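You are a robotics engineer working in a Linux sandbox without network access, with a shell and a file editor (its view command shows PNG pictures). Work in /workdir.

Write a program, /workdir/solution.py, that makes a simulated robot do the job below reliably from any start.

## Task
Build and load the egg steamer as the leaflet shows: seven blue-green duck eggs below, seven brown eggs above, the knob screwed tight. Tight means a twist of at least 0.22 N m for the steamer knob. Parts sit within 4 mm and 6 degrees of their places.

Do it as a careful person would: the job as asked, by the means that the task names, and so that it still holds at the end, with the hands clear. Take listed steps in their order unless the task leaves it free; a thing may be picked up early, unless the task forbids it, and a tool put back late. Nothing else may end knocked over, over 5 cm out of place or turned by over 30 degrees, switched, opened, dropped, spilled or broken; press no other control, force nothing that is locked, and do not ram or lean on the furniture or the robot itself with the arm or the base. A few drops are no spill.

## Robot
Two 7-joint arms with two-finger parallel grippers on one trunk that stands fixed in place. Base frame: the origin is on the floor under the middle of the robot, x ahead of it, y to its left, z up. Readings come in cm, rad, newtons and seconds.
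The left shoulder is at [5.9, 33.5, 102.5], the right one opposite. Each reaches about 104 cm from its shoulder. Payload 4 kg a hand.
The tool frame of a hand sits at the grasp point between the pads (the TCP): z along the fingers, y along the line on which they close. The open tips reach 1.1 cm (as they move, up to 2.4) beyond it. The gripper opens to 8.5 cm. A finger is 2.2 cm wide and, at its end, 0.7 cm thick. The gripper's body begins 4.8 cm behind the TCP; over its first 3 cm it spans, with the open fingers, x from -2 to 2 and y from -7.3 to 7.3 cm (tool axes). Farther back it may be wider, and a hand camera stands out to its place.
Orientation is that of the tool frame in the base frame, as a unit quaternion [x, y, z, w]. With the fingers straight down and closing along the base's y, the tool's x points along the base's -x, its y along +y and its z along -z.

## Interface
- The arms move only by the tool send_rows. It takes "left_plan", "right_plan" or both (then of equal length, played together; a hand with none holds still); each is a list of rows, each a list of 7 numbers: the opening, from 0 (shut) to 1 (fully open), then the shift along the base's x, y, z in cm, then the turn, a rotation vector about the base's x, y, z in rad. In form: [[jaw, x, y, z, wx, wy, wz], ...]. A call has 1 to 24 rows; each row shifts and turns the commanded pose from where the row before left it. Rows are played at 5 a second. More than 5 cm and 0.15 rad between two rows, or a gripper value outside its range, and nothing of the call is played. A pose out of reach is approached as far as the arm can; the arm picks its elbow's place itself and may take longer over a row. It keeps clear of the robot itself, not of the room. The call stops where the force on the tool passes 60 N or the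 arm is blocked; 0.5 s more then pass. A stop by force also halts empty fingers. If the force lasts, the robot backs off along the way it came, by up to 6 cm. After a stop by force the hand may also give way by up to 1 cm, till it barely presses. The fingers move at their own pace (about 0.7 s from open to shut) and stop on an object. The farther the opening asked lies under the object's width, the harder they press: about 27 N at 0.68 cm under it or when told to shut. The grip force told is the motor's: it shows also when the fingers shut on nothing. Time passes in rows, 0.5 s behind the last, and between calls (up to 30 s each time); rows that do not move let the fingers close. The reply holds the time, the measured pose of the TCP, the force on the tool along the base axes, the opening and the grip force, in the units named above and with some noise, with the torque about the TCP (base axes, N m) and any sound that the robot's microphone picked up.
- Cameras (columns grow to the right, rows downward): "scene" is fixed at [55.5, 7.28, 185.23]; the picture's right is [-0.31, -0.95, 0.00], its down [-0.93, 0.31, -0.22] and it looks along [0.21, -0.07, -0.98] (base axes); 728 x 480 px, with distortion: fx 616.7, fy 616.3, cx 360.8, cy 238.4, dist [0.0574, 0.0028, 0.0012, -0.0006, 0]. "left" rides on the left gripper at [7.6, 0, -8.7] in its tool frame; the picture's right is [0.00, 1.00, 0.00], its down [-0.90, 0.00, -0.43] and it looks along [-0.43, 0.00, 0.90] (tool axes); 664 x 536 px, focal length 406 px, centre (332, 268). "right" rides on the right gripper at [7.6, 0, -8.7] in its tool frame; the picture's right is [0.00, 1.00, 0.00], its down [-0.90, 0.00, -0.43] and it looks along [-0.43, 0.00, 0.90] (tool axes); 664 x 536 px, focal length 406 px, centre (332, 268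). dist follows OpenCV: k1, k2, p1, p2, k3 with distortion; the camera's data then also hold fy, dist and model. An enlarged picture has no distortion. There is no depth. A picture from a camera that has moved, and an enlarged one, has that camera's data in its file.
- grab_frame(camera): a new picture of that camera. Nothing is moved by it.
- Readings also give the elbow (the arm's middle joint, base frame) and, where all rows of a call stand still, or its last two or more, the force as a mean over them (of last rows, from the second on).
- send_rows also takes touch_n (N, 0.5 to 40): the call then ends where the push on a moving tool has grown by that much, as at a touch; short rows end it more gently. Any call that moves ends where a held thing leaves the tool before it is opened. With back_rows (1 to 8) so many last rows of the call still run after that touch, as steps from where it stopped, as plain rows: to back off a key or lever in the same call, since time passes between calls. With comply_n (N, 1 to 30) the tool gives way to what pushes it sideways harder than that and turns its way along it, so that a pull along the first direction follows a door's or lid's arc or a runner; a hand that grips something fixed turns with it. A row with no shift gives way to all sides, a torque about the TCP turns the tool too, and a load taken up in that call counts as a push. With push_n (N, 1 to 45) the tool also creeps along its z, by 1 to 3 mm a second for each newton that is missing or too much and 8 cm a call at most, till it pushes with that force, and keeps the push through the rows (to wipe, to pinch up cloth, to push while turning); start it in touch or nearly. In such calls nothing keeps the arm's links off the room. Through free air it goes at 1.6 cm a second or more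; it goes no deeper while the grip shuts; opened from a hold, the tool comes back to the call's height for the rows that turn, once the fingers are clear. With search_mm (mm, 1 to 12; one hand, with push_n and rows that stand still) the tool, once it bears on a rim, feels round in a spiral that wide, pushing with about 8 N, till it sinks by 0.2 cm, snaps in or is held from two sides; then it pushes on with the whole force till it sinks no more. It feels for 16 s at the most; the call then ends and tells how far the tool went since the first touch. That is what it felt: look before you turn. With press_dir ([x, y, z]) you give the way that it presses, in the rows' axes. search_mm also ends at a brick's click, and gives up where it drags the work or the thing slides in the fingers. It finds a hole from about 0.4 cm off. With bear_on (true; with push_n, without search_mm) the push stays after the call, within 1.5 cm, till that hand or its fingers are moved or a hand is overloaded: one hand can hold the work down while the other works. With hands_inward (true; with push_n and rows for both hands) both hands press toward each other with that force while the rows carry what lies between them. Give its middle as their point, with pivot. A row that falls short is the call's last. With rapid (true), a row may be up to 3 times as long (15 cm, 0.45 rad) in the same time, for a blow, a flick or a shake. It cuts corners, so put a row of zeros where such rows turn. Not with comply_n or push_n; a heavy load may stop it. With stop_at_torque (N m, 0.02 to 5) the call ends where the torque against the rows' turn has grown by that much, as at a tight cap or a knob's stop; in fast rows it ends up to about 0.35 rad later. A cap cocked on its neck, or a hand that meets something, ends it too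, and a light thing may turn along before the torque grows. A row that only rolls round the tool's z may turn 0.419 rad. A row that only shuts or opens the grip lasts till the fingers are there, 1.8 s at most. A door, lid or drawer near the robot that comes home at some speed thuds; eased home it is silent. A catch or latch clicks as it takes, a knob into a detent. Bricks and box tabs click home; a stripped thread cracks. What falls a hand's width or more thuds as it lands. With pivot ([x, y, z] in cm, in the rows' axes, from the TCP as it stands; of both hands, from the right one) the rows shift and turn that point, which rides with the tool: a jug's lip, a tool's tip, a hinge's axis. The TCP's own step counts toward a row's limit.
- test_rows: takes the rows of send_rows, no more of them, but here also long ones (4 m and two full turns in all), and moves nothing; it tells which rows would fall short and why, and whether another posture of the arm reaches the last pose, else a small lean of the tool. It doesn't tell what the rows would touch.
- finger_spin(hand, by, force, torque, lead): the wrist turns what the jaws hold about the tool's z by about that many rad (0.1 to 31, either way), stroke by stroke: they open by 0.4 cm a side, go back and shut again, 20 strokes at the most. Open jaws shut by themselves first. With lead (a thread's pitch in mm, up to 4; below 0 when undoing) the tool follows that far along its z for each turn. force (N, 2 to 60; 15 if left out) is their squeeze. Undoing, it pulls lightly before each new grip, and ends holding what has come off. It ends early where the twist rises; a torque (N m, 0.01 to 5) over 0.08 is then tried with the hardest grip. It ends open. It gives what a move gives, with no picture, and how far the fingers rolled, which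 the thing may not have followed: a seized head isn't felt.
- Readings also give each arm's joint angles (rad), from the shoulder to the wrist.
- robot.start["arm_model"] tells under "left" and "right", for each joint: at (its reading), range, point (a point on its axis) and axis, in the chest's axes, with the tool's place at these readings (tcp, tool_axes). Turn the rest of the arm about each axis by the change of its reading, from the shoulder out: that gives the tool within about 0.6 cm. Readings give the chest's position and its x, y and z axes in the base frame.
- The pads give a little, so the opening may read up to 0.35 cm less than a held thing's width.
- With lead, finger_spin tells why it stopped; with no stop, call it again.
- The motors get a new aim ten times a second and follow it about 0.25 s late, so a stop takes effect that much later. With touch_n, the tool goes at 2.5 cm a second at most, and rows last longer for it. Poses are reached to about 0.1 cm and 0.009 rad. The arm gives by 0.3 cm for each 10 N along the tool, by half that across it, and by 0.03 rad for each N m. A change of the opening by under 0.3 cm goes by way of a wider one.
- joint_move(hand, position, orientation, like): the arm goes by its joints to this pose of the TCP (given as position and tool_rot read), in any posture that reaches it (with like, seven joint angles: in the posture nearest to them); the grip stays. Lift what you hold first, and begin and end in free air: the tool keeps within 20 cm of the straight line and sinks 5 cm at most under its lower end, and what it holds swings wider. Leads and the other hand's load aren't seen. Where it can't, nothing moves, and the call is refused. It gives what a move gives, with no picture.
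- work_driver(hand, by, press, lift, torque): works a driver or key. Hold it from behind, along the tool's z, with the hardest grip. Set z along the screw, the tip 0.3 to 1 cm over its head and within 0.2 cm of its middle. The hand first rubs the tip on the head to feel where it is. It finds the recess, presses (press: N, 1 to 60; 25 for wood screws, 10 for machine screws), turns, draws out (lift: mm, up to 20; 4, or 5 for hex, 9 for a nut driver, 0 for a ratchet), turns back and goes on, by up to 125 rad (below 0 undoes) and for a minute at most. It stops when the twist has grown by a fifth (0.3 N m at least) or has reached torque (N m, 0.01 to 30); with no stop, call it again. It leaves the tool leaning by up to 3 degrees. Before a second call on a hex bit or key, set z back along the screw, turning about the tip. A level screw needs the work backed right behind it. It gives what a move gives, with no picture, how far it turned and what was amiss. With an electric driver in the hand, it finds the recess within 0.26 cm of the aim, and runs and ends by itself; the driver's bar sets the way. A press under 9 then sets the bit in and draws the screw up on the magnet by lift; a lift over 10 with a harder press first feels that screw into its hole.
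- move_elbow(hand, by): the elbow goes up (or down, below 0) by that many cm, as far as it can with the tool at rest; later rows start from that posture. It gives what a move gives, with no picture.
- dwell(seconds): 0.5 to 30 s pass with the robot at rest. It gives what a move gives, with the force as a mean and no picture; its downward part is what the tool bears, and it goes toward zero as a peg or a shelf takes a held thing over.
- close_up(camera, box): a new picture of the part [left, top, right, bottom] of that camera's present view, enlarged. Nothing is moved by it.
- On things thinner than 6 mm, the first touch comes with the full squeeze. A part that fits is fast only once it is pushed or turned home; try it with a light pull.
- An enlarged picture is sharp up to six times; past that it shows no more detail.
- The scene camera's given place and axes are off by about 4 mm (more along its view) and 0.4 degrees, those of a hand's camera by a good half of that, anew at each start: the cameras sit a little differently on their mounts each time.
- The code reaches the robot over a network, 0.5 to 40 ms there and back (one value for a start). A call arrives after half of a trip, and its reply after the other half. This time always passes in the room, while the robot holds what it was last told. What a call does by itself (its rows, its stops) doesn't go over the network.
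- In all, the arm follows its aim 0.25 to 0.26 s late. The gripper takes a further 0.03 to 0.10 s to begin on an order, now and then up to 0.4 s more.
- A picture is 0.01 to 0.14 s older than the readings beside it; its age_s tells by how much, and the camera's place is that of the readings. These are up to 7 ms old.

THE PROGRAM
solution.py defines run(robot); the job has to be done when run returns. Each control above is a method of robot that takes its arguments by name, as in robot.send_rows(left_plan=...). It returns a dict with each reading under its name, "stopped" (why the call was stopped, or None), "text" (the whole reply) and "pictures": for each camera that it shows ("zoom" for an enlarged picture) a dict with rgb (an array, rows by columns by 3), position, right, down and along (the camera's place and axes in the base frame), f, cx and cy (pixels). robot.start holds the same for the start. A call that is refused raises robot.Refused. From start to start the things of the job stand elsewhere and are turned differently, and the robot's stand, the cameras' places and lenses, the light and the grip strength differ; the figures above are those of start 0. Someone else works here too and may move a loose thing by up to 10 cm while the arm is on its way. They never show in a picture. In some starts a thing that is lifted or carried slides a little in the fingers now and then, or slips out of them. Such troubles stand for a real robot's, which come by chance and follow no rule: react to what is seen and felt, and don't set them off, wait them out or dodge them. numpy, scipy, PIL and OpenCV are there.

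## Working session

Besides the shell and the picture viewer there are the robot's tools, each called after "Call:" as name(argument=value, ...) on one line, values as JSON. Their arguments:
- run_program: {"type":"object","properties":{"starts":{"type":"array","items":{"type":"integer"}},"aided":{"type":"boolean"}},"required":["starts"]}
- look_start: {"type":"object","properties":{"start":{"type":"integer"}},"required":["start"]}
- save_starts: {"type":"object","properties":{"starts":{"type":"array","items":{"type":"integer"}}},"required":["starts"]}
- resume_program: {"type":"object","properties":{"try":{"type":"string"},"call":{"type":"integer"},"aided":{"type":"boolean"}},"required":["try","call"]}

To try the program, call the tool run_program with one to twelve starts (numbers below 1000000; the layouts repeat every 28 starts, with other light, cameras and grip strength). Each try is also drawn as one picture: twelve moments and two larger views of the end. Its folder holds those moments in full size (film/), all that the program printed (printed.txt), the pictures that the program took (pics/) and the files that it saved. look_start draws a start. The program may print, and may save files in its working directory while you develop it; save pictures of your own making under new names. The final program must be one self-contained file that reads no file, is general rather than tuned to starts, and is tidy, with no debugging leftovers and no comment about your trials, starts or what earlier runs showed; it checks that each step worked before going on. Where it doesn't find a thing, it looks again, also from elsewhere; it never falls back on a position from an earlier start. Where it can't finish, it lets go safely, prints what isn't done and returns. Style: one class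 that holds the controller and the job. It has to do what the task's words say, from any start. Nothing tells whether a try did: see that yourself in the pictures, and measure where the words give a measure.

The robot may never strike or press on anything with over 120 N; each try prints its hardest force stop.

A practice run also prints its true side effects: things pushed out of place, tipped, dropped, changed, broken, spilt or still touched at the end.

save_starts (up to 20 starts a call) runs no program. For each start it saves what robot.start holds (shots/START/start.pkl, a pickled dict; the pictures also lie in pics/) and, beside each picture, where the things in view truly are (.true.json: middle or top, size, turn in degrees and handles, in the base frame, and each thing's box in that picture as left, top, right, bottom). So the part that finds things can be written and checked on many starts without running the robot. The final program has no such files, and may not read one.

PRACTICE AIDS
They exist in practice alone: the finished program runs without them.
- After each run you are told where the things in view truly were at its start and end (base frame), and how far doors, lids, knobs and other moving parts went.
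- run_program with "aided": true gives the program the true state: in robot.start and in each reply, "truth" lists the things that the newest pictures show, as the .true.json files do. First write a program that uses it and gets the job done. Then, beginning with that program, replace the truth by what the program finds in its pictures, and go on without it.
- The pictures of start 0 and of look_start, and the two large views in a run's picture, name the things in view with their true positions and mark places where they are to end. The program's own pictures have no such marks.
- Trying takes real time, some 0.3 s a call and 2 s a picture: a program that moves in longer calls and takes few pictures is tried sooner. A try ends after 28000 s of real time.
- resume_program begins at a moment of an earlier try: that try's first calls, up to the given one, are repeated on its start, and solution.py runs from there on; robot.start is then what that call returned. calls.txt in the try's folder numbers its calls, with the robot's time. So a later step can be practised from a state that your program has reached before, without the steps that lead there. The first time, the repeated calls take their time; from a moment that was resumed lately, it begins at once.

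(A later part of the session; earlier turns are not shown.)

```bash
cd /workdir && sed -n 560,1045p solution.py
```

```text
def in_sight(view, points):
    pixels = project(view, points)
    framed = ((pixels > 3) & (pixels < view.size - 4)).all(1)
    return framed & ~hidden(view.eye, points, view.blockers)


def sample(image, pixels):
    pixels = pixels.astype('f4')
    return cv2.remap(image, pixels[..., 0], pixels[..., 1], cv2.INTER_LINEAR,
                     borderMode=cv2.BORDER_REPLICATE)


def traced(view, thing):
    """A thing's outline in a view: its points, their pixels, tangents there and visibility."""
    line = outline(thing, view.eye)
    points = line[:, :3]
    pixels = project(view, points)
    tangents = unit(project(view, points + .01 * line[:, 3:6]) - pixels)
    seen = (line[:, 6] > 0) & in_sight(view, points)
    enough = seen.sum() > (.4 if thing.radius < 2 else .15) * line[:, 6].sum()
    return points, pixels, tangents, seen & enough


def edge_field(view, blur):
    """Per pixel, twice the direction of the edge as a complex number of length up to 1."""
    blur = round(max(blur, .8), 1)
    if blur not in view.fields:
        smooth = cv2.GaussianBlur(view.shade, (0, 0), blur)
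        slope = np.gradient(smooth, axis=1) + 1j * np.gradient(smooth, axis=0)
        weak = .04 / np.hypot(blur, .8)
        field = view.heeded * (slope ** 2).sum(2) / ((np.abs(slope) ** 2).sum(2) + weak ** 2)
        view.fields[blur] = np.pad(field[1:-1, 1:-1], 1)
    return view.fields[blur]


def agreement(view, thing, blur, shifts=np.zeros((1, 3))):
    """How well the picture's edges follow the outline, from -1 to 1, for each shift of it."""
    points, _, tangents, seen = traced(view, thing)
    if not seen.any():
        return np.zeros(len(shifts))
    field = edge_field(view, blur * pixels_per_cm(view, thing.middle))
    pixels = np.rint(np.clip(project(view, points[seen] + shifts[:, None]), 0, view.size - 1))
    found = field[pixels[..., 1].astype(int), pixels[..., 0].astype(int)]
    return -(found * (tangents[seen, 0] - 1j * tangents[seen, 1]) ** 2).real.mean(1)


def nearest_edges(view, thing, reach):
    """For each point of an outline: the edge beside it, its normal per cm, and a weight."""
    _, pixels, tangents, seen = traced(view, thing)
    normals = tangents[:, ::-1] * [1, -1]
    scale = pixels_per_cm(view, thing.middle)
    reach = max(reach * scale, 1.5)
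    steps = np.arange(-np.ceil(reach) - 2, np.ceil(reach) + 2.1, .5)
    across = pixels[:, None] + steps[:, None] * normals[:, None]
    profile = sum(sample(view.shade, across + k * tangents[:, None]) for k in (-1.5, 0, 1.5)) / 3
    slope = np.linalg.norm(profile[:, 2:] - profile[:, :-2], axis=2)
    before, here, after, steps = slope[:, :-2], slope[:, 1:-1], slope[:, 2:], steps[2:-2]
    merit = np.sqrt(here) * (here >= np.maximum(before, after)) * np.exp(-(steps / reach) ** 2 / 2)
    best = np.arange(len(merit)), merit.argmax(1)
    before, here, after = before[best], here[best], after[best]
    offset = steps[best[1]] + np.clip(
        (before - after) / np.minimum(before - 2 * here + after, -1e-9), -1, 1) / 4
    weights = seen * here ** 2 / (here ** 2 + .02 ** 2) * min(scale / 20, 1) ** 2
    return pixels + offset[:, None] * normals, normals / scale, weights


def fit(scene, freedom, reaches):
    """The parameters x for which the outlines of scene(x), pairs of view and thing, fit best."""
    x = np.zeros(len(freedom))
    for reach in reaches:
        edges, normals, weights = map(np.concatenate, zip(
            *(nearest_edges(view, thing, reach) for view, thing in scene(x))))

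        def misfit(trial):
            pixels = np.vstack([project(view, outline(thing, view.eye)[:, :3])
                                for view, thing in scene(trial)])
            return ((pixels - edges) * normals).sum(1)

        error = misfit(x)
        slopes = np.array([misfit(x + 1e-4 * e) - error for e in np.eye(len(x))]).T / 1e-4
        step = np.zeros(len(x))
        for _ in range(6):
            trust = weights / (1 + ((error + slopes @ step) / (reach / 3)) ** 2) / .08 ** 2
            step = -np.linalg.solve((slopes.T * trust) @ slopes + np.diag(freedom ** -2.),
                                    slopes.T @ (trust * error) + x / freedom ** 2)
        x += step
    return x


def fitted(thing, views, freedom, reaches):
    """The thing where its outline fits the views best, with the fit's score."""
    best = fit(lambda x: [(view, moved(thing, x)) for view in views], freedom, reaches)
    found = moved(thing, best)
    return changed(found, score=np.mean([agreement(view, found, .035) for view in views]))


def best_of(things):
    return max(things, key=lambda thing: thing.score)


def peaks(values, points, least, spacing):
    """The points of the highest values, no two of them nearer than spacing."""
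    values, points, found = values.flatten(), points.reshape(-1, 3), []
    while values.max() > least and len(found) < 30:
        found.append(points[values.argmax()])
        values[np.linalg.norm(points - found[-1], axis=1) < spacing] = least
    return found


def locate(thing, view, span, spins=(0,), freedom=RESTING):
    """The thing where its outline fits the view best within span, with the fit's score."""
    step = np.clip(span / 10, .07, .25 if thing.radius > 2 else .14)
    grid = np.array([[x, y, 0] for x, y in product(np.arange(-span, span + .01, step), repeat=2)])
    turned = [changed(thing, frame=spin(angle) @ thing.frame) for angle in spins]
    scores = (np.array([agreement(view, trial, .8 * step, grid) for trial in turned])
              - .03 * np.linalg.norm(grid, axis=1) / span)

    def refined(shift):
        best = scores[:, (grid == shift).all(1)].argmax()
        rough = changed(turned[best], middle=thing.middle + shift)
        return fitted(rough, [view], freedom, [max(2.5 * step, .25), max(1.2 * step, .15), .1])

    shifts = peaks(scores.max(0), grid, scores.max() - .15, .45)[:6]
    return best_of(map(refined, shifts))


# ---------------------------------------------------------------- searching a whole picture

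def tints(view, points):
    """Colour (see COLOURS) and log brightness at each point of a grid or list of points."""
    image = cv2.GaussianBlur(np.log(view.rgb + 6), (0, 0), .7)
    red, green, blue = np.moveaxis(sample(image, np.atleast_3d(project(view, points).T).T), -1, 0)
    return np.stack([green - red, green - blue, green], -1)


def map_at(height):
    return np.dstack([MAP, np.full(MAP.shape[:2], height)])


def colour_masks(view, height):
    """For each of COLOURS, the cells of MAP that show it if taken to lie at that height."""
    points = map_at(height)
    seen = np.array([in_sight(view, row[::2]) for row in points[::2]]).repeat(2, 0).repeat(2, 1)
    tint, table = tints(view, points), np.r_[TABLE_COLOUR, 0]
    for tolerance in (.2, .1):
        table = np.median(tint[seen & (np.hypot(*(tint - table).T[:2]).T < tolerance)], 0)
    tint -= table
    nearest = np.linalg.norm(tint[..., None, :2] - list(COLOURS.values()), axis=-1).argmin(-1)
    masks = {name: seen & (nearest == k) for k, name in enumerate(COLOURS)}
    masks['table'] &= tint[..., 2] > -.55
    masks['duck egg'] &= tint[..., 2] > .05
    masks['grey'] &= (tint[..., 2] > .05) | (tint[..., 2] < -.4)
    return masks


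def depth_in(mask):
    """How far each cell of a mask over MAP lies from the mask's edge."""
    return MAP_STEP * cv2.distanceTransform(mask.astype('u1'), cv2.DIST_L2, 5)


def share_of(mask, radius):
    """How much of the surroundings of each cell of MAP belongs to a mask."""
    return cv2.GaussianBlur(mask.astype('f4'), (0, 0), radius / MAP_STEP)


def patches(mask):
    """The connected patches of a mask over MAP as lists of points, the largest first."""
    count, labels = cv2.connectedComponents(mask.astype('u1'))
    return sorted((MAP[labels == k] for k in range(1, count)), key=len, reverse=True)


def covered(points):
    """The cells of MAP inside the convex hull of the points."""
    cells = np.rint((points[:, :2] - MAP[0, 0]) / MAP_STEP).astype('i4')[:, ::-1]
    return cv2.fillConvexPoly(np.zeros(MAP.shape[:2], 'u1'), cv2.convexHull(cells.copy()), 1) > 0


def find_discs(view, disc):
    """All places where a foot or a plate like this one shows, the best first."""
    middle = at_height(view, view.eye + view.axes[:, 2], disc.middle[2])
    rim = changed(disc, kind='foot', middle=middle)
    if disc.kind == 'plate':
        rim.height = 2 * PLATE_THICKNESS - disc.height
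    grid = map_at(middle[2])[::3, ::3]
    bare = changed(view, blockers=view.blockers[:0])
    scores = np.array([agreement(bare, rim, .5, row - middle) for row in grid])
    spins = range(-24, 25, 6) if disc.kind == 'plate' else (0,)
    found = [locate(changed(disc, middle=point), view, 1.5, spins)
             for point in peaks(scores, grid, .3, 6)[:5]]
    return sorted(found, key=lambda thing: -thing.score)


def find_plates(view):
    """The loose plates in a view, also those that lie askew."""
    plates = []
    for flat in find_discs(view, resting('plate', (0, 0))):
        if flat.score < .75:
            askew = [fitted(changed(flat, frame=spin(angle) @ flat.frame), [view], TUMBLED,
                            [1.5, 1.2, .9, .6, .4, .25, .15, .1]) for angle in (0, 17, -17)]
            flat = best_of([flat, *askew])
        plates.append(flat)
    return [plate for plate in plates if plate.score > .6 and is_framed(view, plate)]


def is_framed(view, thing):
    """Whether nearly all of a thing is in sight."""
    return in_sight(view, outline(thing, view.eye)[:, :3]).mean() > .8


def find_flat(view, kind, mask):
    """The tray or board that the largest patch of the mask belongs to, as a list of one or none."""
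    for patch in patches(mask)[:1]:
        middle, sides, angle = cv2.minAreaRect(patch.astype('f4'))
        rough = make_thing(kind, (*middle, TABLE_HEIGHT + FLAT[kind][2] / 2),
                           spin(angle + 90 * (sides[1] > sides[0])))
        if max(sides) > 1.5 * FLAT[kind][0] and is_framed(view, rough):
            return [locate(rough, view, 2, (0, -3, 3))]
    return []


def find_eggs(view, kind, mask, trays):
    """The eggs that show in the mask: standing in a tray, or else lying on the table."""
    eggs = []
    for point in peaks(share_of(mask, 1.3), map_at(TABLE_HEIGHT + EGG_IN_TRAY[kind]), .35, 3.5):
        egg = make_thing(kind, point)
        if any(gaps(np.r_[point, 0], tray) < 2.5 for tray in trays):
            eggs.append(locate(egg, view, 1))
        else:
            eggs.append(locate(laid(egg, view), view, 1.5, range(0, 360, 30)))
    return [egg for egg in eggs if egg.score > .76 and is_framed(view, egg)]


def find_specks(view, table, known):
    """Where something small and grey or black shows on the table, apart from the known things."""
    grey = colour_masks(view, SPECK_HEIGHT)['grey']
    grey &= depth_in(~covered(at_height(view, table, SPECK_HEIGHT))) < 1.7
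    for thing in known:
        if thing.kind not in ('board', 'unknown'):
            points = outline(thing, view.eye)[:, :3]
            points = np.vstack([points, np.c_[points[:, :2], np.full(len(points), bottom(thing))]])
            grey &= depth_in(~covered(at_height(view, points, SPECK_HEIGHT))) > .3
    for patch in patches(depth_in(~grey) < .6):
        if len(patch) * MAP_STEP ** 2 > 90:
            grey &= depth_in(~covered(patch)) > 1
    return peaks(share_of(grey, .6), map_at(SPECK_HEIGHT), .17, 2.5)


def readings_of(view, place, kinds):
    """What may be at a speck or on a disc: these kinds of part, standing, leaning or lying."""
    floor, span, found = bottom(place) + .3 - TABLE_HEIGHT, min(place.radius + 1.6, 9), []
    for kind in kinds:
        attitudes = ((0, (0,)), (25, range(0, 360, 40)),
                     (90, range(0, 360, 15) if kind == 'knob' else range(0, 180, 9)))
        found += [locate(resting(kind, place.middle, lean, floor=floor), view, span, spins)
                  for lean, spins in attitudes]
    return sorted((part for part in found if part.score > .35), key=lambda part: -part.score)


def triangulated(part, views):
    """A part that the first view shows, at the distance and the lean that fit the second too."""
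    ray = unit(part.middle - views[0].eye)
    shifts = np.arange(-3, 2, .1)[:, None] * ray
    hinge = unit(np.cross(ray, part.frame[:, 2]))
    tipped = [changed(part, frame=turn(angle * hinge) @ part.frame)
              for angle in np.linspace(-.3, .3, 5)]
    scores = np.array([agreement(views[0], trial, .1) + agreement(views[1], trial, .1, shifts)
                       for trial in tipped])
    which, where = np.unravel_index(scores.argmax(), scores.shape)
    rough = changed(tipped[which], middle=part.middle + shifts[where])
    found = fitted(rough, views, TUMBLED, [.3, .2, .15, .1])
    for floor in (0, FLAT['board'][2]):
        level = resting(part.kind, found.middle, 90 * is_lying(found),
                        bearing(found.frame[:, 2]), floor)
        if abs(level.middle[2] - found.middle[2]) < .35:
            level = fitted(level, views, RESTING, [.2, .1])
            if level.score > found.score - .05:
                return changed(level, score=max(level.score, found.score))
    return found


class EggSteamer:
    """Controls both arms and does the job. A step that fails raises RuntimeError."""

    def __init__(self, robot):
        self.robot = robot
        self.state = dict(robot.start)
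        self.aim = {hand: self.pose(hand) for hand in SIDES}
        self.jaw = dict.fromkeys(SIDES, OPEN)
        self.arms = {hand: dict(robot.start['arm_model'][hand], chest=robot.start['chest position'])
                     for hand in SIDES}
        self.shoulder = {hand: arm_at(arm, arm['at'])[0][1] for hand, arm in self.arms.items()}
        self.cameras = {hand: carried(make_view(robot.start['pictures'][hand]),
                                      (-position @ rotation, rotation.T))
                        for hand, (position, rotation) in self.aim.items()}
        self.mounts = {hand: np.zeros(6) for hand in SIDES}
        self.wound = dict.fromkeys(SIDES, 0.)
        self.stack, self.loose, self.room = [], [], np.zeros(MAP.shape[:2])
        self.bounds = dict.fromkeys(SIDES, PARKED['left'][1] + 15)
        self.calibrated = self.surveyed = self.tight = False
        self.hand, self.held, self.source = 'left', None, None

    # ------------------------------------------------------------ moving

    def call(self, control, **arguments):
        self.state.update(getattr(self.robot, control)(**arguments))

    def pose(self, hand):
        return (np.array(self.state[hand + '_position']),
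                Rotation.from_quat(self.state[hand + '_tool_rot']).as_matrix())

    def joints(self, hand):
        return np.array(self.state[hand + '_joint angles'])

    def plan(self, poses):
        """The rows that take the working hand through the poses, as a control's argument."""
        legs = zip([self.aim[self.hand], *poses], poses)
        return {self.hand + '_plan': [
            np.r_[self.jaw[self.hand] / OPEN, b[0] - a[0], turn_between(a[1], b[1])].tolist()
            for a, b in legs]}

    def move(self, *path, step=4., **guard):
        """Moves the working hand along a path; tells whether a guard stopped it on the way."""
        poses = paced([self.aim[self.hand], *path], step)
        for first in range(0, len(poses), 24):
            part = poses[first:first + 24]
            self.call('send_rows', **self.plan(part), **guard)
            reached = self.pose(self.hand)
            astray = (np.linalg.norm(reached[0] - part[-1][0]) > 1
                      or np.linalg.norm(turn_between(reached[1], part[-1][1])) > .1)
            gave_way = self.state['stopped'] or astray or 'comply_n' in guard
            self.aim[self.hand] = reached if gave_way else part[-1]
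            self.check_hold()
            if self.state['stopped'] and guard:
                return True
            if self.state['stopped'] or astray:
                raise RuntimeError(f'the {self.hand} hand did not get where it was sent')
        return False

    def grip(self, width):
        self.jaw[self.hand] = np.clip(width, 0, OPEN)
        self.call('send_rows', **self.plan([self.aim[self.hand]]))

    def correct_aim(self):
        """In free air: takes half of the hand's offset from its aim to be a lasting one."""
        (position, rotation), aim = self.pose(self.hand), self.aim[self.hand]
        self.aim[self.hand] = ((position + aim[0]) / 2,
                               turn(turn_between(aim[1], rotation) / 2) @ aim[1])

    def check_hold(self):
        if self.held and abs(self.state[self.hand + '_gripper_width'] + .1
                             - grip_width(self.held)) > .3:
            raise RuntimeError(f'the {self.held.kind} is not properly in the fingers')

    def all_loose(self, *kinds):
        return [thing for thing in self.loose if thing.kind in kinds]

    def things(self):
        return self.loose + self.stack + [egg for part in self.stack for egg in eggs_of(part)]

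    def clearance(self, poses, balls, without=None):
        """For each pose and each ball that rides on the tool, the gap to the nearest thing."""
        balls = at_poses(balls, poses)
        gap = np.min([balls[:, 2] - TABLE_HEIGHT + .2, self.bounds['left'] - balls[:, 1],
                      self.bounds['right'] + balls[:, 1]], axis=0) - balls[:, 3]
        for thing in self.things():
            if thing is not without:
                gap = np.minimum(gap, gaps(balls, thing))
        return gap.reshape(len(poses), -1)

    def rating(self, hand, poses, jaw, without=None, margin=.05):
        """The cost of working through these poses; infinite if they are too tight or too far."""
        effort = max(strain(self.shoulder[hand], pose) for pose in poses)
        if effort > 1:
            return np.inf
        gap = self.clearance(poses, hand_balls(jaw), without)
        crowding = np.exp(-gap.min(0).clip(0) / .3).sum() + 4 * np.exp(-gap.min() / .15)
        return effort + crowding if gap.min() > margin else np.inf

    def routes(self, goal):
        """Clear ways for the working hand to a pose, the best first."""
        start, balls, rated = self.aim[self.hand], hand_balls(self.jaw[self.hand]), []
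        if self.held:
            balls = np.vstack([balls, balls_of(self.held)])
        least = min(self.clearance([start, goal], balls).min() - .1, .8)
        for lift, pull in product((0, 3, 6, 10, 15, 21), (0, 7, 14)):
            path = arch(start, goal, lift, pull, self.wound[self.hand])
            gap = self.clearance(path, balls).min(1)
            effort = max(strain(self.shoulder[self.hand], pose) for pose in path)
            if gap.min() > least:
                tight = np.sum(np.maximum(2.5 - gap, 0) ** 2)
                rated.append((tight + 8 * max(effort - .6, 0) + (lift + pull) / 5, path))
        return [path for _, path in sorted(rated, key=lambda pair: pair[0])]

    def overruns(self, path):
        """Whether a path is likely to take a joint to its end."""
        arm = self.arms[self.hand]
        angles = list(postures(arm, self.joints(self.hand), path))
        return (np.abs(angles) > np.array(arm['range'])[:, 1]).any()

    def elbow_run(self, path):
        """How many poses of a path can be passed before the elbow may swing too far out or down.

        Its place is the less certain, the more the wrist turns and the nearer joints are to an end.
        """
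        hand, arm, now = self.hand, self.arms[self.hand], self.joints(self.hand)
        angles = np.array([now, *postures(arm, now, path)])
        elbows = np.array([arm_at(arm, posture)[0][3] for posture in angles[1:]])
        cramped = (np.abs(angles) > np.array(arm['range'])[:, 1] - .45)[1:, [0, 2, 4, 5, 6]].any(1)
        doubt = np.cumsum(3 * cramped + 2 * np.abs(np.diff(angles, axis=0))[:, 4:].max(1))
        excess = np.maximum(SIDES[hand] * elbows[:, 1] + doubt + ELBOW_RADIUS - self.bounds[hand],
                            TABLE_HEIGHT + 26 - elbows[:, 2])
        return np.append(excess > max(excess[0] + .5, 0), True).argmax()

    def follow(self, path):
        """Moves along a path, and raises the elbow where needed; tells whether it got through."""
        while path:
            if self.elbow_run(path) < len(path):
                self.call('move_elbow', hand=self.hand, by=25)
            count = self.elbow_run(path)
            if count < min(3, len(path)):
                return False
            self.move(*path[:count])
            path = path[count:]
        return True

    def travel(self, goal):
        """Brings the working hand to a pose past all things; tells whether there was a way."""
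        for path in sorted(self.routes(goal)[:5], key=self.overruns)[:3]:
            if 'short' not in self.robot.test_rows(**self.plan(path[1::2]))['text']:
                if not self.follow(path):
                    return False
                self.wound[self.hand] = tool_angles(goal[1])[0]
                self.correct_aim()
                return True
        return False

    def is_parked(self, hand):
        return np.linalg.norm(self.pose(hand)[0] - PARKED[hand]) < 1

    def is_twisted(self, hand, limit):
        """Whether an arm is bent back at the shoulder, or that far (rad) from the easy posture."""
        angles = self.joints(hand)
        return angles[1] < 0 or np.abs(angles - EASY_JOINTS).max() > limit

    def untwist(self, pose, like=EASY_JOINTS):
        """Brings the working hand to a pose by its joints; tells whether the arm found a way."""
        try:
            self.call('joint_move', hand=self.hand, position=pose[0].tolist(), like=like,
                      orientation=Rotation.from_matrix(pose[1]).as_quat().tolist())
        except self.robot.Refused:
            return False
        self.aim[self.hand], self.wound[self.hand] = self.pose(self.hand), 0.
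        return True

    def park(self, hand):
        """Takes a hand out of the way, into an easy posture."""
        self.hand, goal = hand, (PARKED[hand], tool_frame(0, 0))
        x, _, z = self.aim[hand][0]
        if not self.is_parked(hand) and (x > 50 or z < 100) and not self.travel(goal):
            self.move(raised(self.aim[hand], max(104 - z, 0)))
        if (self.is_twisted(hand, 1) or not self.is_parked(hand)) and not self.untwist(goal):
            halfway = [*EASY_JOINTS[:4], *(self.joints(hand)[4:] * [1, .3, 1]).tolist()]
            self.untwist(arm_at(self.arms[hand], halfway)[2], halfway)
            if not (self.untwist(goal) or self.travel(goal)):
                raise RuntimeError(f'the {hand} hand cannot be parked')

    def sprawl(self, hand, pose):
        """The cost of a pose in which a straight wrist puts the elbow near the table's side."""
        elbow = backed(pose, WRIST_BACK + FOREARM)[0]
        return max(SIDES[hand] * elbow[1] + 3 * ELBOW_RADIUS - self.bounds[hand], 0) / 12

    def go_to_best(self, options):
        """Travels to the cheapest option that can be reached, if need be from a fresh posture."""
        options = sorted((option for option in options if option.cost < np.inf),
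                         key=lambda option: option.cost + self.sprawl(option.hand, option.pose))
        for afresh, option in product((False, True), options[:8]):
            for hand in SIDES:
                twisted = not self.held and self.is_twisted(hand, 1.9)
                if (afresh or twisted or hand != option.hand) and not self.is_parked(hand):
                    self.park(hand)
            self.hand = option.hand
            self.jaw[self.hand] = getattr(option, 'jaw', self.jaw[self.hand])
            if self.travel(option.pose):
                return option
        raise RuntimeError('no pose for this step can be reached')
    # ------------------------------------------------------------ looking
```

```bash
cd /workdir && sed -n 1045,1400p solution.py
```

```text
    # ------------------------------------------------------------ looking

    def camera_at(self, hand, pose):
        """Place and axes of a hand's camera at a pose, with that hand's own blind spots."""
        width = grip_width(self.held) if self.held else self.jaw[hand]
        return carried(changed(self.cameras[hand], blockers=hand_balls(width)), pose)

    def look(self, balls=None):
        """A new view from the working hand: the whole of it, or the part that shows the balls."""
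        self.call('dwell', seconds=.5)
        expected = self.camera_at(self.hand, self.pose(self.hand))
        box = np.array([(0, 0), expected.size])
        if balls is not None:
            pixels = project(expected, balls[:, :3])
            margin = (balls[:, 3].max() + 3) * pixels_per_cm(expected, balls[:, :3].mean(0))
            part = np.clip([pixels.min(0) - margin, pixels.max(0) + margin], *box)
            box = part if np.ptp(part, axis=0).min() > 50 else box
        self.call('close_up', camera=self.hand, box=box.astype(int).flatten().tolist())
        view = make_view(self.state['pictures']['zoom'], expected.blockers)
        return remounted(view, self.mounts[self.hand])

    def past_others(self, view, thing):
        """The view with blind spots for all that may hide a part of this thing."""
        others = self.things() + ([in_room(self.held, self.pose(self.hand))] if self.held else [])
        balls = [balls_of(other) - [0, 0, 0, .25] for other in others
                 if other.kind not in ('foot', 'board', 'unknown')
                 and apart(other.middle, thing.middle) < 25
                 and np.linalg.norm(other.middle - thing.middle) > .01]
        return changed(view, blockers=np.vstack([view.blockers, *balls]))

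    def find(self, thing, view, span, spins=(0,), freedom=RESTING, least=.5):
        """A thing as the view shows it, near where it is expected."""
        found = locate(thing, self.past_others(view, thing), span, spins, freedom)
        if found.score < least:
            raise RuntimeError(f'the {thing.kind} is not where it was expected')
        return found

    def face(self, thing, distance, tilts, hands=SIDES, roll=0, earlier=None):
        """Brings a camera to where it sees a thing well, and well beside an earlier view."""
        options = []
        for hand, offset, tilt in product(hands, range(-60, 61, 20), tilts):
            azimuth = bearing(thing.middle - self.shoulder[hand]) + offset
            rotation = tool_frame(azimuth, tilt) @ spin(roll)
            camera = remounted(self.camera_at(hand, (np.zeros(3), rotation)), self.mounts[hand])
            pose = thing.middle - camera.eye - distance * camera.axes[:, 2], rotation
            gap = self.clearance([pose], hand_balls(self.jaw[hand])).min()
            effort = strain(self.shoulder[hand], pose)
            if gap > 1.5 and effort < 1:
                view = self.past_others(self.camera_at(hand, pose), thing)
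                seen = in_sight(view, outline(thing, view.eye)[:, :3]).mean()
                alike = view.axes[:, 2] @ unit(thing.middle - earlier.eye) if earlier else 0
                cost = (effort - 3 * seen + abs(offset) / 200 + abs(tilt - tilts[0]) / 60
                        + .5 * self.is_parked(hand) + 8 * max(alike - .75, 0))
                options.append(SimpleNamespace(cost=cost, hand=hand, pose=pose))
        self.go_to_best(options)

    def view_of(self, thing, *placing, **more):
        self.face(thing, *placing, **more)
        return self.look(balls_of(thing))

    def calibrate(self):
        """Finds how each camera sits on its mount, from its views of the plates."""
        plates = self.all_loose('plate')
        for hand in SIDES:
            plate = min(plates, key=lambda thing: apart(thing.middle, self.shoulder[hand]))
            views = [self.view_of(plate, 30, tilts, [hand], roll)
                     for tilts, roll in (((35, 25), 45), ((58, 48), 0), ((35, 25), -45))]
            rough = locate(plate, views[1], 2.5, (-3, 0, 3))
            x = fit(lambda x: [(remounted(view, x[:6]), moved(rough, x[6:])) for view in views],
                    np.r_[MOUNTING, RESTING], [.9, .6, .4, .25, .15, .1, .1])
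            if min(agreement(remounted(view, x[:6]), moved(rough, x[6:]), .05)[0]
                   for view in views) < .65:
                raise RuntimeError('the plate moved while it was looked at')
            self.mounts[hand] += x[:6]
            vars(plate).update(vars(moved(rough, x[6:])))

    def overviews(self):
        """Lists of views of the table: first its two halves from high up, then nearer views."""
        halves = []
        for hand in sorted(SIDES, key=lambda hand: hand != self.hand):
            self.go_to_best([SimpleNamespace(cost=0, hand=hand, jaw=OPEN,
                                             pose=(LOOKOUT[hand], tool_frame(0, 40)))])
            halves.append(self.look())
        bare = [colour_masks(view, TABLE_HEIGHT)['table'] for view in halves]
        self.room = depth_in(np.any(bare, axis=0))
        for hand, side in SIDES.items():
            edge = np.max(side * MAP[self.room > 2][:, 1], initial=0) + 2
            self.bounds[hand] = max(self.bounds[hand], edge + OVERHANG)
        yield halves
        for spot in LOOK_SPOTS:
            self.face(resting('plate', spot), 42, (40, 30, 55))
            yield [self.look()]

    def note(self, found):
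        """Keeps the things found, unless a clearer sighting or the steamer is in the same place."""
        def same(a, b):
            if a.kind in FLAT or b.kind in FLAT:
                return a.kind == b.kind
            return apart(a.middle, b.middle) < min(a.radius, b.radius, 5)

        for thing in found:
            rivals = self.stack + [other for other in self.loose if other.score > thing.score]
            if not any(same(thing, rival) for rival in rivals):
                self.loose = [other for other in self.loose if not same(thing, other)] + [thing]

    def missing(self, kinds):
        """Those of the kinds of which fewer are known than the job still needs."""
        return [kind for kind in kinds if self.to_do().count(kind) > len(self.all_loose(kind))]

    def top_disc(self):
        return [part for part in self.stack if part.kind in ('foot', 'plate')][-1]

    def shift_steamer(self, shift):
        for part in self.stack:
            part.middle = part.middle + shift * [1, 1, 0]

    def find_steamer(self, views):
        """Finds the foot, or the plate that covers it; tells whether it showed."""
        disc, sightings = self.top_disc() if self.stack else resting('foot', (0, 0)), []
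        for view in views:
            places = ([locate(disc, self.past_others(view, disc), 11, range(-24, 25, 6))]
                      if self.stack else find_discs(view, disc))
            sightings += [changed(place, view=view) for place in places
                          if place.score > .55 and is_framed(view, place)]
        if not sightings:
            return False
        found = max(sightings, key=lambda place: place.score + np.mean(
            [agreement(view, place, .15) for view in views]))
        self.stack = self.stack or [disc, resting('rod', disc.middle)]
        self.shift_steamer(found.middle - disc.middle)
        disc.frame = found.frame
        if disc is self.stack[-1] and len(disc.eggs) < 7:
            self.count_eggs(disc, [sighting.view for sighting in sightings])
        return True

    def count_eggs(self, plate, views):
        """Takes from the views which holes of the top plate hold an egg."""
        kind = 'duck egg' if plate is self.stack[3] else 'hen egg'
        plate.eggs = dict.fromkeys(range(7), kind)
        scores = np.mean([[locate(egg, self.past_others(view, egg), .4, freedom=IN_HAND).score
                           for egg in eggs_of(plate)] for view in views], axis=0)
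        plate.eggs = {index: kind for index in range(7) if scores[index] > .5}

    def find_large_things(self, view):
        """Notes the loose plates, the trays, the board and the eggs that a view shows."""
        loaded = [balls_of(egg) for part in self.stack for egg in eggs_of(part)]
        view = changed(view, blockers=np.vstack([view.blockers, *loaded]))
        self.note(find_plates(view))
        masks = colour_masks(view, SPECK_HEIGHT)
        for kind in TRAYS:
            self.note(find_flat(view, kind, masks[kind]))
        trays = self.all_loose(*TRAYS)
        brown = colour_masks(view, TABLE_HEIGHT + FLAT['board'][2])['brown']
        for tray in trays:
            brown &= ~covered(outline(tray, view.eye))
        self.note(find_flat(view, 'board', brown))
        masks = colour_masks(view, TABLE_HEIGHT + 3.6)
        for kind, colour in EGG_COLOUR.items():
            self.note(egg for egg in find_eggs(view, kind, masks[colour], trays)
                      if not self.stack or apart(egg.middle, self.stack[0].middle) > 11)

    def find_small_parts(self, views):
        """Looks closely at the views' specks, then at bare discs, till no small part is missing."""
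        table, tried = map_at(TABLE_HEIGHT)[self.room > 2], []
        discs = (self.stack and [self.top_disc()]) + self.all_loose('plate')
        while self.missing(SMALL_PARTS) and len(tried) < 10:
            specks = [resting('unknown', point) for view in views
                      for point in find_specks(view, table, self.things())]
            fresh = [place for place in specks + discs if not place.eggs
                     and all(apart(place.middle, other.middle) > 2 for other in tried)]
            if not fresh:
                return
            place = min(fresh, key=lambda place: apart(place.middle, LOOK_SPOTS[0]) > 40)
            known, self.loose, parts = self.loose, self.loose + specks, []
            with suppress(RuntimeError):
                parts = self.read_part(place)
            self.loose = known + parts
            tried += [] if parts else [place]

    def read_part(self, place):
        """The small part that two close views show at a place, as a list of one or none."""
        known = self.all_loose(*SMALL_PARTS)

        def close_view(thing, earlier=None):
            view = self.view_of(thing, 21 + thing.radius, (65, 50, 35), earlier=earlier)
            return reduce(wiped, known, self.past_others(view, thing))

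        first = close_view(place)
        readings = readings_of(first, place, self.missing(SMALL_PARTS))[:5]
        if not readings:
            return []
        between = changed(place, middle=(place.middle + readings[0].middle) / 2)
        views = first, close_view(between, first)
        parts = [triangulated(part, views) for part in readings]
        others = known + self.stack + self.all_loose('plate')
        parts = [part for part in parts if part.score > .48 and part.middle[2] > TABLE_HEIGHT + .6
                 and all(gaps(balls_of(part), other).min() > -.45 for other in others)]
        return parts and [best_of(parts)]

    def survey(self, kinds):
        """Finds the steamer and the things of these kinds anew, looking on till none is missing."""
        steamer_seen, self.loose = False, []
        for views in self.overviews():
            steamer_seen = steamer_seen or self.find_steamer(views)
            for view in views:
                self.find_large_things(view)
            if set(self.missing(kinds)) & set(SMALL_PARTS):
                self.find_small_parts(views[::-1])
            if steamer_seen and not self.missing(kinds):
                return
        raise RuntimeError('not found: ' + ', '.join(self.missing(kinds) or ['the steamer']))

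    # ------------------------------------------------------------ handling

    def grasps(self, thing, hands, tilts, depths, margin=.05, by_ends=False):
        """Ways to grip a thing with its axis at one of these tilts to the fingers."""
        options = []
        spares = (.9,) if thing.kind in EGG_IN_TRAY else (1.6, .9)
        for hand, tilt, depth, spare in product(hands, tilts, depths, spares):
            if by_ends:
                hold = gripped(endwise(thing), tilt, depth)
                ways = [(endwise(thing), side * thing.frame[:, 1]) for side in (1, -1)]
            elif is_lying(thing):
                hold = gripped(thing, tilt, min(depth, thing.radius - .15))
                ends = [thing, flipped(thing)] if thing.kind in TUBES else [thing]
                ways = [(end, -UP) for end in ends]
            else:
                hold = gripped(thing, tilt, depth)
                natural = bearing(thing.middle - self.shoulder[hand])
                ways = [(thing, heading(natural + offset)) for offset in range(-72, 73, 12)]
            for seen_as, forward in ways:
                pose = holding_pose(hold, thing.middle, forward, seen_as.frame[:, 2])
                poses = [backed(pose, back) for back in (0, 1.5, 3.5, HOVER)] + [raised(pose, 4)]
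                jaw = grip_width(seen_as) + spare
                cost = (self.rating(hand, poses, jaw, thing, margin) + .3 * tilts.index(tilt)
                        - 1.5 * depth - .5 * spare + .2 * self.is_parked(hand))
                options.append(SimpleNamespace(
                    cost=cost, hand=hand, jaw=jaw, pose=backed(pose, HOVER), thing=thing,
                    seen_as=seen_as, hold=hold, forward=forward))
        return options

    def approach(self, pose, thing):
        """Slides the open fingers round a thing."""
        self.move(backed(pose, HOVER - 1.5), pose, step=.5, touch_n=4)
        if np.linalg.norm(self.pose(self.hand)[0] - pose[0]) > .4:
            raise RuntimeError(f'the fingers met something on their way to the {thing.kind}')

    def pick(self, options):
        """Takes up a thing by the best of these grasps, after a last look at it."""
        grasp = self.go_to_best(options)
        view = self.look(balls_of(grasp.thing))
        least = .4 if is_lying(grasp.thing) else .5
        thing = self.find(grasp.seen_as, view, 1.2, (0, -4, 4), least=least)
        pose = holding_pose(grasp.hold, thing.middle, grasp.forward, thing.frame[:, 2])
        self.approach(pose, thing)
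        self.grip(grip_width(thing) - GRIPS[thing.kind].squeeze)
        self.loose = [other for other in self.loose if other is not grasp.thing]
        self.held, self.source = in_tool(thing, self.pose(self.hand)), pose
        self.held.middle[1] = 0
        self.check_hold()
        self.move(raised(pose, 3), step=1.5)

    def in_hand(self):
        return in_room(self.held, self.pose(self.hand))

    def review_hold(self, view):
        """Takes from a view how the held thing really sits in the fingers."""
        thing = self.in_hand()
        found = locate(thing, self.past_others(view, thing), .5, freedom=IN_HAND)
        if found.score > .55:
            self.held = in_tool(found, self.pose(self.hand))

    def lower(self, height, step, **guard):
        """Lowers the held thing's bottom to that height; tells whether it touched before."""
        pose = self.aim[self.hand]
        drop = bottom(in_room(self.held, pose)) - height
        return drop > 0 and self.move(raised(pose, -drop), step=step, **guard)

    def draw_back(self, jaw):
        self.grip(jaw)
        pose = self.aim[self.hand]
        self.move(backed(pose, 3), raised(backed(pose, HOVER), 1.5), step=2.5)

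    def let_go(self, spare):
        """Opens the fingers by spare, draws back and returns the thing as it was left."""
        thing, self.held = self.in_hand(), None
        self.draw_back(grip_width(thing) + spare)
        return true_shape(thing)

    def put_down(self, places):
        """Sets the held thing down at the best of the places: pairs of a cost and a tool pose."""
        jaw = grip_width(self.held) + .9
        pose = self.go_to_best([
            SimpleNamespace(cost=cost + self.rating(self.hand, [pose], jaw, margin=-.1),
                            hand=self.hand, pose=raised(pose, 3))
            for cost, pose in sorted(places, key=lambda place: place[0])[:60]]).pose
        self.move(raised(pose, -2.5), raised(pose, -3.1), step=.3, touch_n=3)
        self.loose.append(self.let_go(.9))

    def free_places(self):
        """Places on the open table for the held thing, from which it is easy to take again."""
        thing, shoulder, places = in_room(self.held, self.source), self.shoulder[self.hand], []
        height = TABLE_HEIGHT + (thing.radius if is_lying(thing) else thing.height / 2)
        spots, room = map_at(height)[::10, ::10].reshape(-1, 3), self.room[::10, ::10].flatten()
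        for other in self.things():
            room = np.minimum(room, gaps(np.c_[spots, np.zeros(len(spots))], other))
        next_hold = gripped(true_shape(thing), GRIPS[thing.kind].tilts[0], 1)
        for (spot, space), offset in product(zip(spots[room > 3.5], room[room > 3.5]),
                                             (0, -40, 40, -80, 80)):
            azimuth = bearing(spot - shoulder) + offset
            next_azimuth = azimuth - np.copysign(90, offset) * thing.endwise
            poses = (level_pose(self.held, spot, azimuth, is_lying(thing)),
                     level_pose(next_hold, spot, next_azimuth, is_lying(true_shape(thing))))
            effort = max(strain(shoulder, pose) for pose in poses)
            if effort < .8:
                cost = 2 * effort + apart(spot, thing.middle) / 30 - min(space, 7) / 2
                places.append((cost, poses[0]))
        return places

    # ------------------------------------------------------------ the job

    def lift_off_rod(self):
        rise = top(self.stack[1]) + 2 - bottom(self.in_hand())
        self.move(raised(self.aim[self.hand], max(rise, 0)), step=1)

    def start_on_rod(self, seat, depth, turns):
        """Gets the held part's bore over the rod's tip and that deep onto it."""
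        rod, jaw = self.stack[1], grip_width(self.held)
        over = (rod.height + self.held.height) / 2
        for _ in range(3):
            tip = along(rod, over)
            options = []
            for offset in turns:
                forward = heading(bearing(tip - self.shoulder[self.hand]) + offset)
                pose = holding_pose(self.held, tip, forward)
                way = [raised(pose, z) for z in np.linspace(1.2, seat - top(rod), 8)]
                beside = pose[0] + 1.2 * UP - (self.held.radius + 6) * forward, pose[1]
                options.append(SimpleNamespace(
                    cost=self.rating(self.hand, way, jaw + 1.4, rod) + abs(offset - turns[0]) / 60,
                    hand=self.hand, pose=beside, forward=forward))
            forward = self.go_to_best(options).forward
            self.review_hold(self.look(balls_of(self.in_hand())))
            view = self.look(balls_of(rod)[-6:])
            self.shift_steamer(self.find(rod, view, 1.3, least=.45).middle - rod.middle)
            pose = holding_pose(self.held, along(rod, over), forward)
            self.move(raised(pose, 1.1), raised(pose, .6), step=2.5)
            for _ in range(2):
                if self.lower(top(rod) - depth - 1.2, .3, touch_n=2.5):
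                    self.call('send_rows', **self.plan([self.aim[self.hand]] * 3), push_n=4,
                              search_mm=3, press_dir=[0, 0, -1])
                    self.aim[self.hand] = self.pose(self.hand)
                    self.check_hold()
                if bottom(self.in_hand()) < top(rod) - depth:
                    return
            self.lift_off_rod()
        raise RuntimeError(f'the {self.held.kind} does not go onto the rod')
```

```bash
cd /workdir && sed -n 1400,1660p solution.py
```

```text
        raise RuntimeError(f'the {self.held.kind} does not go onto the rod')

    def seat_height(self):
        """The height of the top of what is on the rod."""
        return TABLE_HEIGHT + FOOT_FLOOR + sum(part.height for part in self.stack[2:])

    def move_aside(self, part):
        """Takes a part to a free spot by whatever grasp there is, and returns it as it was left."""
        if is_lying(part):
            self.pick(self.grasps(part, SIDES, (90, 75, 60), (1.1, .7, .45))
                      + self.grasps(part, SIDES, (0, 20, 35), (1.1, 1.7, .5), by_ends=True))
        else:
            self.pick(self.grasps(part, SIDES, (30, 15, 0, 52, 68), (1.1, .7)))
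        self.put_down(self.free_places())
        return self.loose[-1]

    def take_part(self, kind):
        """Picks a part up ready for the rod; one that is hemmed in goes to a free spot first."""
        part = max(self.all_loose(kind), key=lambda thing: thing.middle[1])
        grip = GRIPS[kind]
        options = self.grasps(part, SIDES, grip.tilts, grip.depths, margin=.35)
        for _ in range(2):
            if min(option.cost for option in options) == np.inf:
                part = self.move_aside(part)
                options = self.grasps(part, SIDES, grip.tilts, grip.depths)
        self.pick(options)

    def thread(self, kind):
        """Slides a spacer, plate or sleeve down the rod onto what is there."""
        seat = self.seat_height()
        self.take_part(kind)
        self.start_on_rod(seat, 2, (0, -15, 15, -30, 30))
        for _ in range(5):
            if not self.lower(seat + .45, .8, touch_n=7, comply_n=1.2):
                break
        for _ in range(3):
            self.lower(seat - .6, .15, touch_n=3.5)
            if bottom(self.in_hand()) < seat + .25:
                break
        if abs(bottom(self.in_hand()) - seat) > .45:
            raise RuntimeError(f'the {kind} does not reach its seat')
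        part = self.let_go(1.4)
        middle = *self.stack[1].middle[:2], seat + part.height / 2
        self.stack.append(make_thing(kind, middle, spin(bearing(part.frame[:, 0]))))

    def review_plate(self, plate, view, least=.5):
        """Takes from a view where a plate on the rod is and how it is turned."""
        found = self.find(plate, view, .8, range(-24, 25, 3), ROCKING, least)
        self.shift_steamer(found.middle - plate.middle)
        plate.frame = found.frame

    def load_egg(self, kind):
        """Stands an egg in the near hole of the top plate and turns the next hole near with it."""
        plate, lower_plate = self.top_disc(), self.stack[3]
        eggs = self.all_loose(kind)
        if not plate.eggs:
            plate.loader = 'left' if eggs[0].middle[1] > plate.middle[1] else 'right'
        hand, last = plate.loader, len(plate.eggs) == 6
        if last and plate is not lower_plate:
            near = min(eggs_of(lower_plate), key=lambda egg: apart(egg.middle, self.shoulder[hand]))
            self.face(near, 26, (78, 70), [hand])
            self.review_plate(lower_plate, self.look(balls_of(lower_plate)), .3)
        depths = GRIPS[kind].depths[-1:] if last else GRIPS[kind].depths
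        self.pick([grasp for egg in eggs
                   for grasp in self.grasps(egg, [hand], GRIPS[kind].tilts, depths)])

        home = bearing(plate.middle - self.shoulder[hand]) - 10 * SIDES[hand]

        def inward(index):
            return bearing(plate.middle - hole(plate, index))

        def seated(offset):
            egg = egg_in(plate, index, kind)
            return holding_pose(self.held, egg.middle, heading(inward(index) + offset),
                                egg.frame[:, 2])

        index = min(set(range(7)) - set(plate.eggs), key=lambda k: abs(wrap(inward(k) - home)))
        options = []
        for offset in range(-25, 26, 5):
            pose = seated(offset)
            way = [pose, backed(pose, 2), raised(pose, 3)]
            cost = self.rating(hand, way, grip_width(self.held) + .5)
            options.append(SimpleNamespace(
                cost=cost + abs(offset + 15 * SIDES[hand]) / 100, hand=hand, offset=offset,
                pose=(pose[0] + 6.5 * UP - 5 * heading(inward(index)), pose[1])))
        offset = self.go_to_best(options).offset
        view = self.look()
        self.review_plate(plate, view)
        self.review_hold(view)
        pose = seated(offset)
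        self.move(raised(pose, 5.5), raised(pose, 3), step=2.5)
        if self.move(raised(pose, .45), step=.5, touch_n=4):
            raise RuntimeError(f'the {kind} does not go into its hole')
        if not last:
            angle = wrap(home - inward(index)) + SIDES[hand] * HOLE_ANGLE
        else:
            angle = wrap(bearing(lower_plate.frame[:, 0]) - bearing(plate.frame[:, 0]), HOLE_ANGLE)
        if abs(angle) > 1:
            angles = [*np.linspace(0, angle + HOLE_PLAY * np.sign(angle), 9)[1:], angle]
            if self.move(*[swung(raised(pose, .45), plate.middle, a) for a in angles],
                         step=2, touch_n=7):
                angle = wrap(bearing(plate.middle - self.in_hand().middle) - inward(index))
            plate.frame = spin(angle) @ plate.frame
        self.lower(bottom(egg_in(plate, index, kind)) - .05, .15, touch_n=3)
        self.let_go(.5)
        egg = egg_in(plate, index, kind)
        self.find(egg, self.look(balls_of(egg)), .4, freedom=IN_HAND)
        plate.eggs[index] = kind

    def start_knob(self):
        """Sets the knob on the rod and gives it a first twist to catch the thread."""
        self.take_part('knob')
        self.start_on_rod(self.seat_height(), KNOB_LEAD_IN, (35, 20, 0))
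        middle = self.in_hand().middle
        self.stack.append(make_thing('knob', middle))
        pose, self.held = self.aim[self.hand], None
        angle = bearing(middle - self.shoulder[self.hand]) - 35 - tool_angles(pose[1])[0]
        self.move(*[swung(pose, middle, a) for a in np.linspace(0, angle, 9)[1:]], step=2,
                  stop_at_torque=RUNNING_TORQUE)
        self.draw_back(grip_width(self.stack[-1]) + 1.4)

    def tighten_knob(self):
        """Runs the knob down stroke by stroke, and tightens it with a slow, firm one."""
        knob, width = self.stack[-1], grip_width(self.stack[-1])
        seated = self.seat_height() - knob.height / 2
        hold = gripped(knob, 50, 1.9)
        hold.middle += .5 * hold.frame[:, 2]

        def pose_at(hand, angle):
            return holding_pose(hold, knob.middle,
                                heading(bearing(knob.middle - self.shoulder[hand]) + angle))

        def angle_now():
            return (tool_angles(self.aim[hand][1])[0]
                    - bearing(knob.middle - self.shoulder[hand]))

        def turn_to(angle, **options):
            return self.move(*[pose_at(hand, a) for a in np.linspace(angle_now(), angle, 13)[1:]],
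                             **options)

        def regrip(angle, jaw):
            self.grip(width + .9)
            turn_to(angle)
            self.correct_aim()
            self.grip(jaw)
            if abs(self.state[hand + '_gripper_width'] - width) > .35:
                raise RuntimeError('the knob is not properly in the fingers')

        def cinch():
            """Turns on by small steps in the hardest grip; tells whether the knob is tight."""
            regrip(20, 0)
            twists = [0, 0]
            while angle_now() > -25 and min(twists[-2:]) < 1.5 * TIGHT_TORQUE:
                turn_to(angle_now() - 3)
                twists.append(self.resistance(knob))
            return sorted(twists)[-2] > 1.35 * TIGHT_TORQUE

        hand = self.go_to_best([
            SimpleNamespace(cost=self.rating(hand, [pose_at(hand, 20)], width + .9, knob),
                            hand=hand, jaw=width + 1.4, pose=backed(pose_at(hand, 0), HOVER))
            for hand in SIDES]).hand
        found = self.find(knob, self.look(balls_of(knob)), 1.3)
        self.shift_steamer(found.middle - knob.middle)
        self.approach(pose_at(hand, 0), knob)
        reach = max([20] + [angle for angle in range(25, 56, 5)
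                            if strain(self.shoulder[hand], pose_at(hand, angle)) < .8])
        for _ in range(3200 // (2 * reach)):
            regrip(reach, width - .55)
            firm = turn_to(-reach, stop_at_torque=RUNNING_TORQUE)
            drop = THREAD_PITCH * (reach - angle_now()) / 360
            knob.middle[2] = max(knob.middle[2] - drop, seated)
            if knob.middle[2] <= seated + .4 * firm and cinch() and cinch():
                self.draw_back(width + 1.4)
                self.find(knob, self.look(), .8)
                self.tight = True
                return
        raise RuntimeError('the knob does not get tight')

    def resistance(self, knob):
        """The torque about its axis (N m) with which the knob resists being turned further."""
        lever = (self.pose(self.hand)[0] - knob.middle) / 100
        return (self.state[self.hand + '_wrist_torque'][2]
                + np.cross(lever, self.state[self.hand + '_wrist_force'])[2])

    def look_on_rod(self, kind):
        """Counts a part that was lost at the rod as built in, if it shows on its seat."""
        rod = self.stack[1]
        seat = top(rod) - KNOB_LEAD_IN if kind == 'knob' else self.seat_height()
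        part = resting(kind, rod.middle, floor=seat - TABLE_HEIGHT)
        view = self.view_of(part, 21 + part.radius, (55, 45, 65))
        self.stack.append(self.find(part, view, .5, range(-24, 25, 3), ROCKING, .47))

    def make_safe(self):
        """After a step has failed: sets down what is still held and lifts the hand clear."""
        hand = self.hand
        self.aim[hand] = self.pose(hand)
        at_rod = self.held and apart(self.in_hand().middle, self.stack[1].middle) < 1.5
        if self.held and self.state[hand + '_gripper_width'] > grip_width(self.held) - .35:
            if at_rod:
                self.lift_off_rod()
            elif apart(self.aim[hand][0], self.source[0]) > 1:
                self.move(raised(self.aim[hand], 4), step=1.5)
            self.put_down([(-9, self.source)] + self.free_places() * (self.held.radius < 2))
        lost, self.held = self.held, None
        self.grip(self.state[hand + '_gripper_width'] + .8)
        self.move(backed(self.aim[hand], 4), step=1.5)
        if lost and at_rod:
            self.look_on_rod(lost.kind)

    def to_do(self):
        return STEPS[sum(1 + len(part.eggs) for part in self.stack[2:]) + self.tight:]

    def do_step(self):
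        """Does the next step of the job, after a new look at the table where that is due."""
        if self.held:
            self.make_safe()
        if not self.calibrated:
            self.survey(['plate'])
            self.calibrate()
            self.calibrated = True
        if not self.surveyed:
            self.survey(GRIPS)
            self.surveyed = True
        kind = self.to_do()[0]
        if kind in EGG_IN_TRAY:
            return self.load_egg(kind)
        self.park(self.hand)
        if kind == 'knob':
            self.start_knob()
        elif kind == 'tightening':
            self.tighten_knob()
        else:
            self.thread(kind)

    def do_job(self):
        """Works through the steps, tries each up to four times, and ends with the hands clear."""
        troubles, setbacks = (RuntimeError, ValueError, self.robot.Refused), []
        while self.to_do() and setbacks.count(len(self.to_do())) < 4:
            try:
                self.do_step()
            except troubles as trouble:
                print(f'Setback: {trouble}.')
                setbacks.append(len(self.to_do()))
                self.surveyed = False
                with suppress(*troubles):
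                    self.make_safe()
        for hand in (self.hand, *SIDES):
            with suppress(*troubles):
                self.park(hand)
        print('Not done: ' + ', '.join(self.to_do()) if self.to_do() else 'The steamer is built.')


def run(robot):
    EggSteamer(robot).do_job()
```

```bash
cd /workdir && tail -c 100 src/d_motion.py | cat -A | tail -3; echo >> src/d_motion.py; cat src/[a-w]_*.py > solution.py && python3 -c "import solution" && grep -n -B2 -A1 -- '# ------' solution.py | head -60; md5sum solution.py; cp solution.py tmp/final_v1.py
```

```text
):$
                return option$
        raise RuntimeError('no pose for this step can be reached')$
87-
88-
89:# ---------------------------------------------------------------- geometry
90-
--
207-
208-
209:# ---------------------------------------------------------------- things
210-
--
408-
409-
410:# ---------------------------------------------------------------- outlines
411-# An outline is an array of points, each with its tangent and a flag for being in sight.
--
496-
497-
498:# ---------------------------------------------------------------- pictures
499-
--
684-
685-
686:# ---------------------------------------------------------------- searching a whole picture
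687-
--
859-        self.hand, self.held, self.source = 'left', None, None
860-
861:    # ------------------------------------------------------------ moving
862-
--
1044-        raise RuntimeError('no pose for this step can be reached')
1045-
1046:    # ------------------------------------------------------------ looking
1047-
--
1256-        raise RuntimeError('not found: ' + ', '.join(self.missing(kinds) or ['the steamer']))
1257-
1258:    # ------------------------------------------------------------ handling
1259-
--
1363-        return places
1364-
1365:    # ------------------------------------------------------------ the job
1366-
2b8df24004e08d9f4b4aa2a1a8f89c86  solution.py
```

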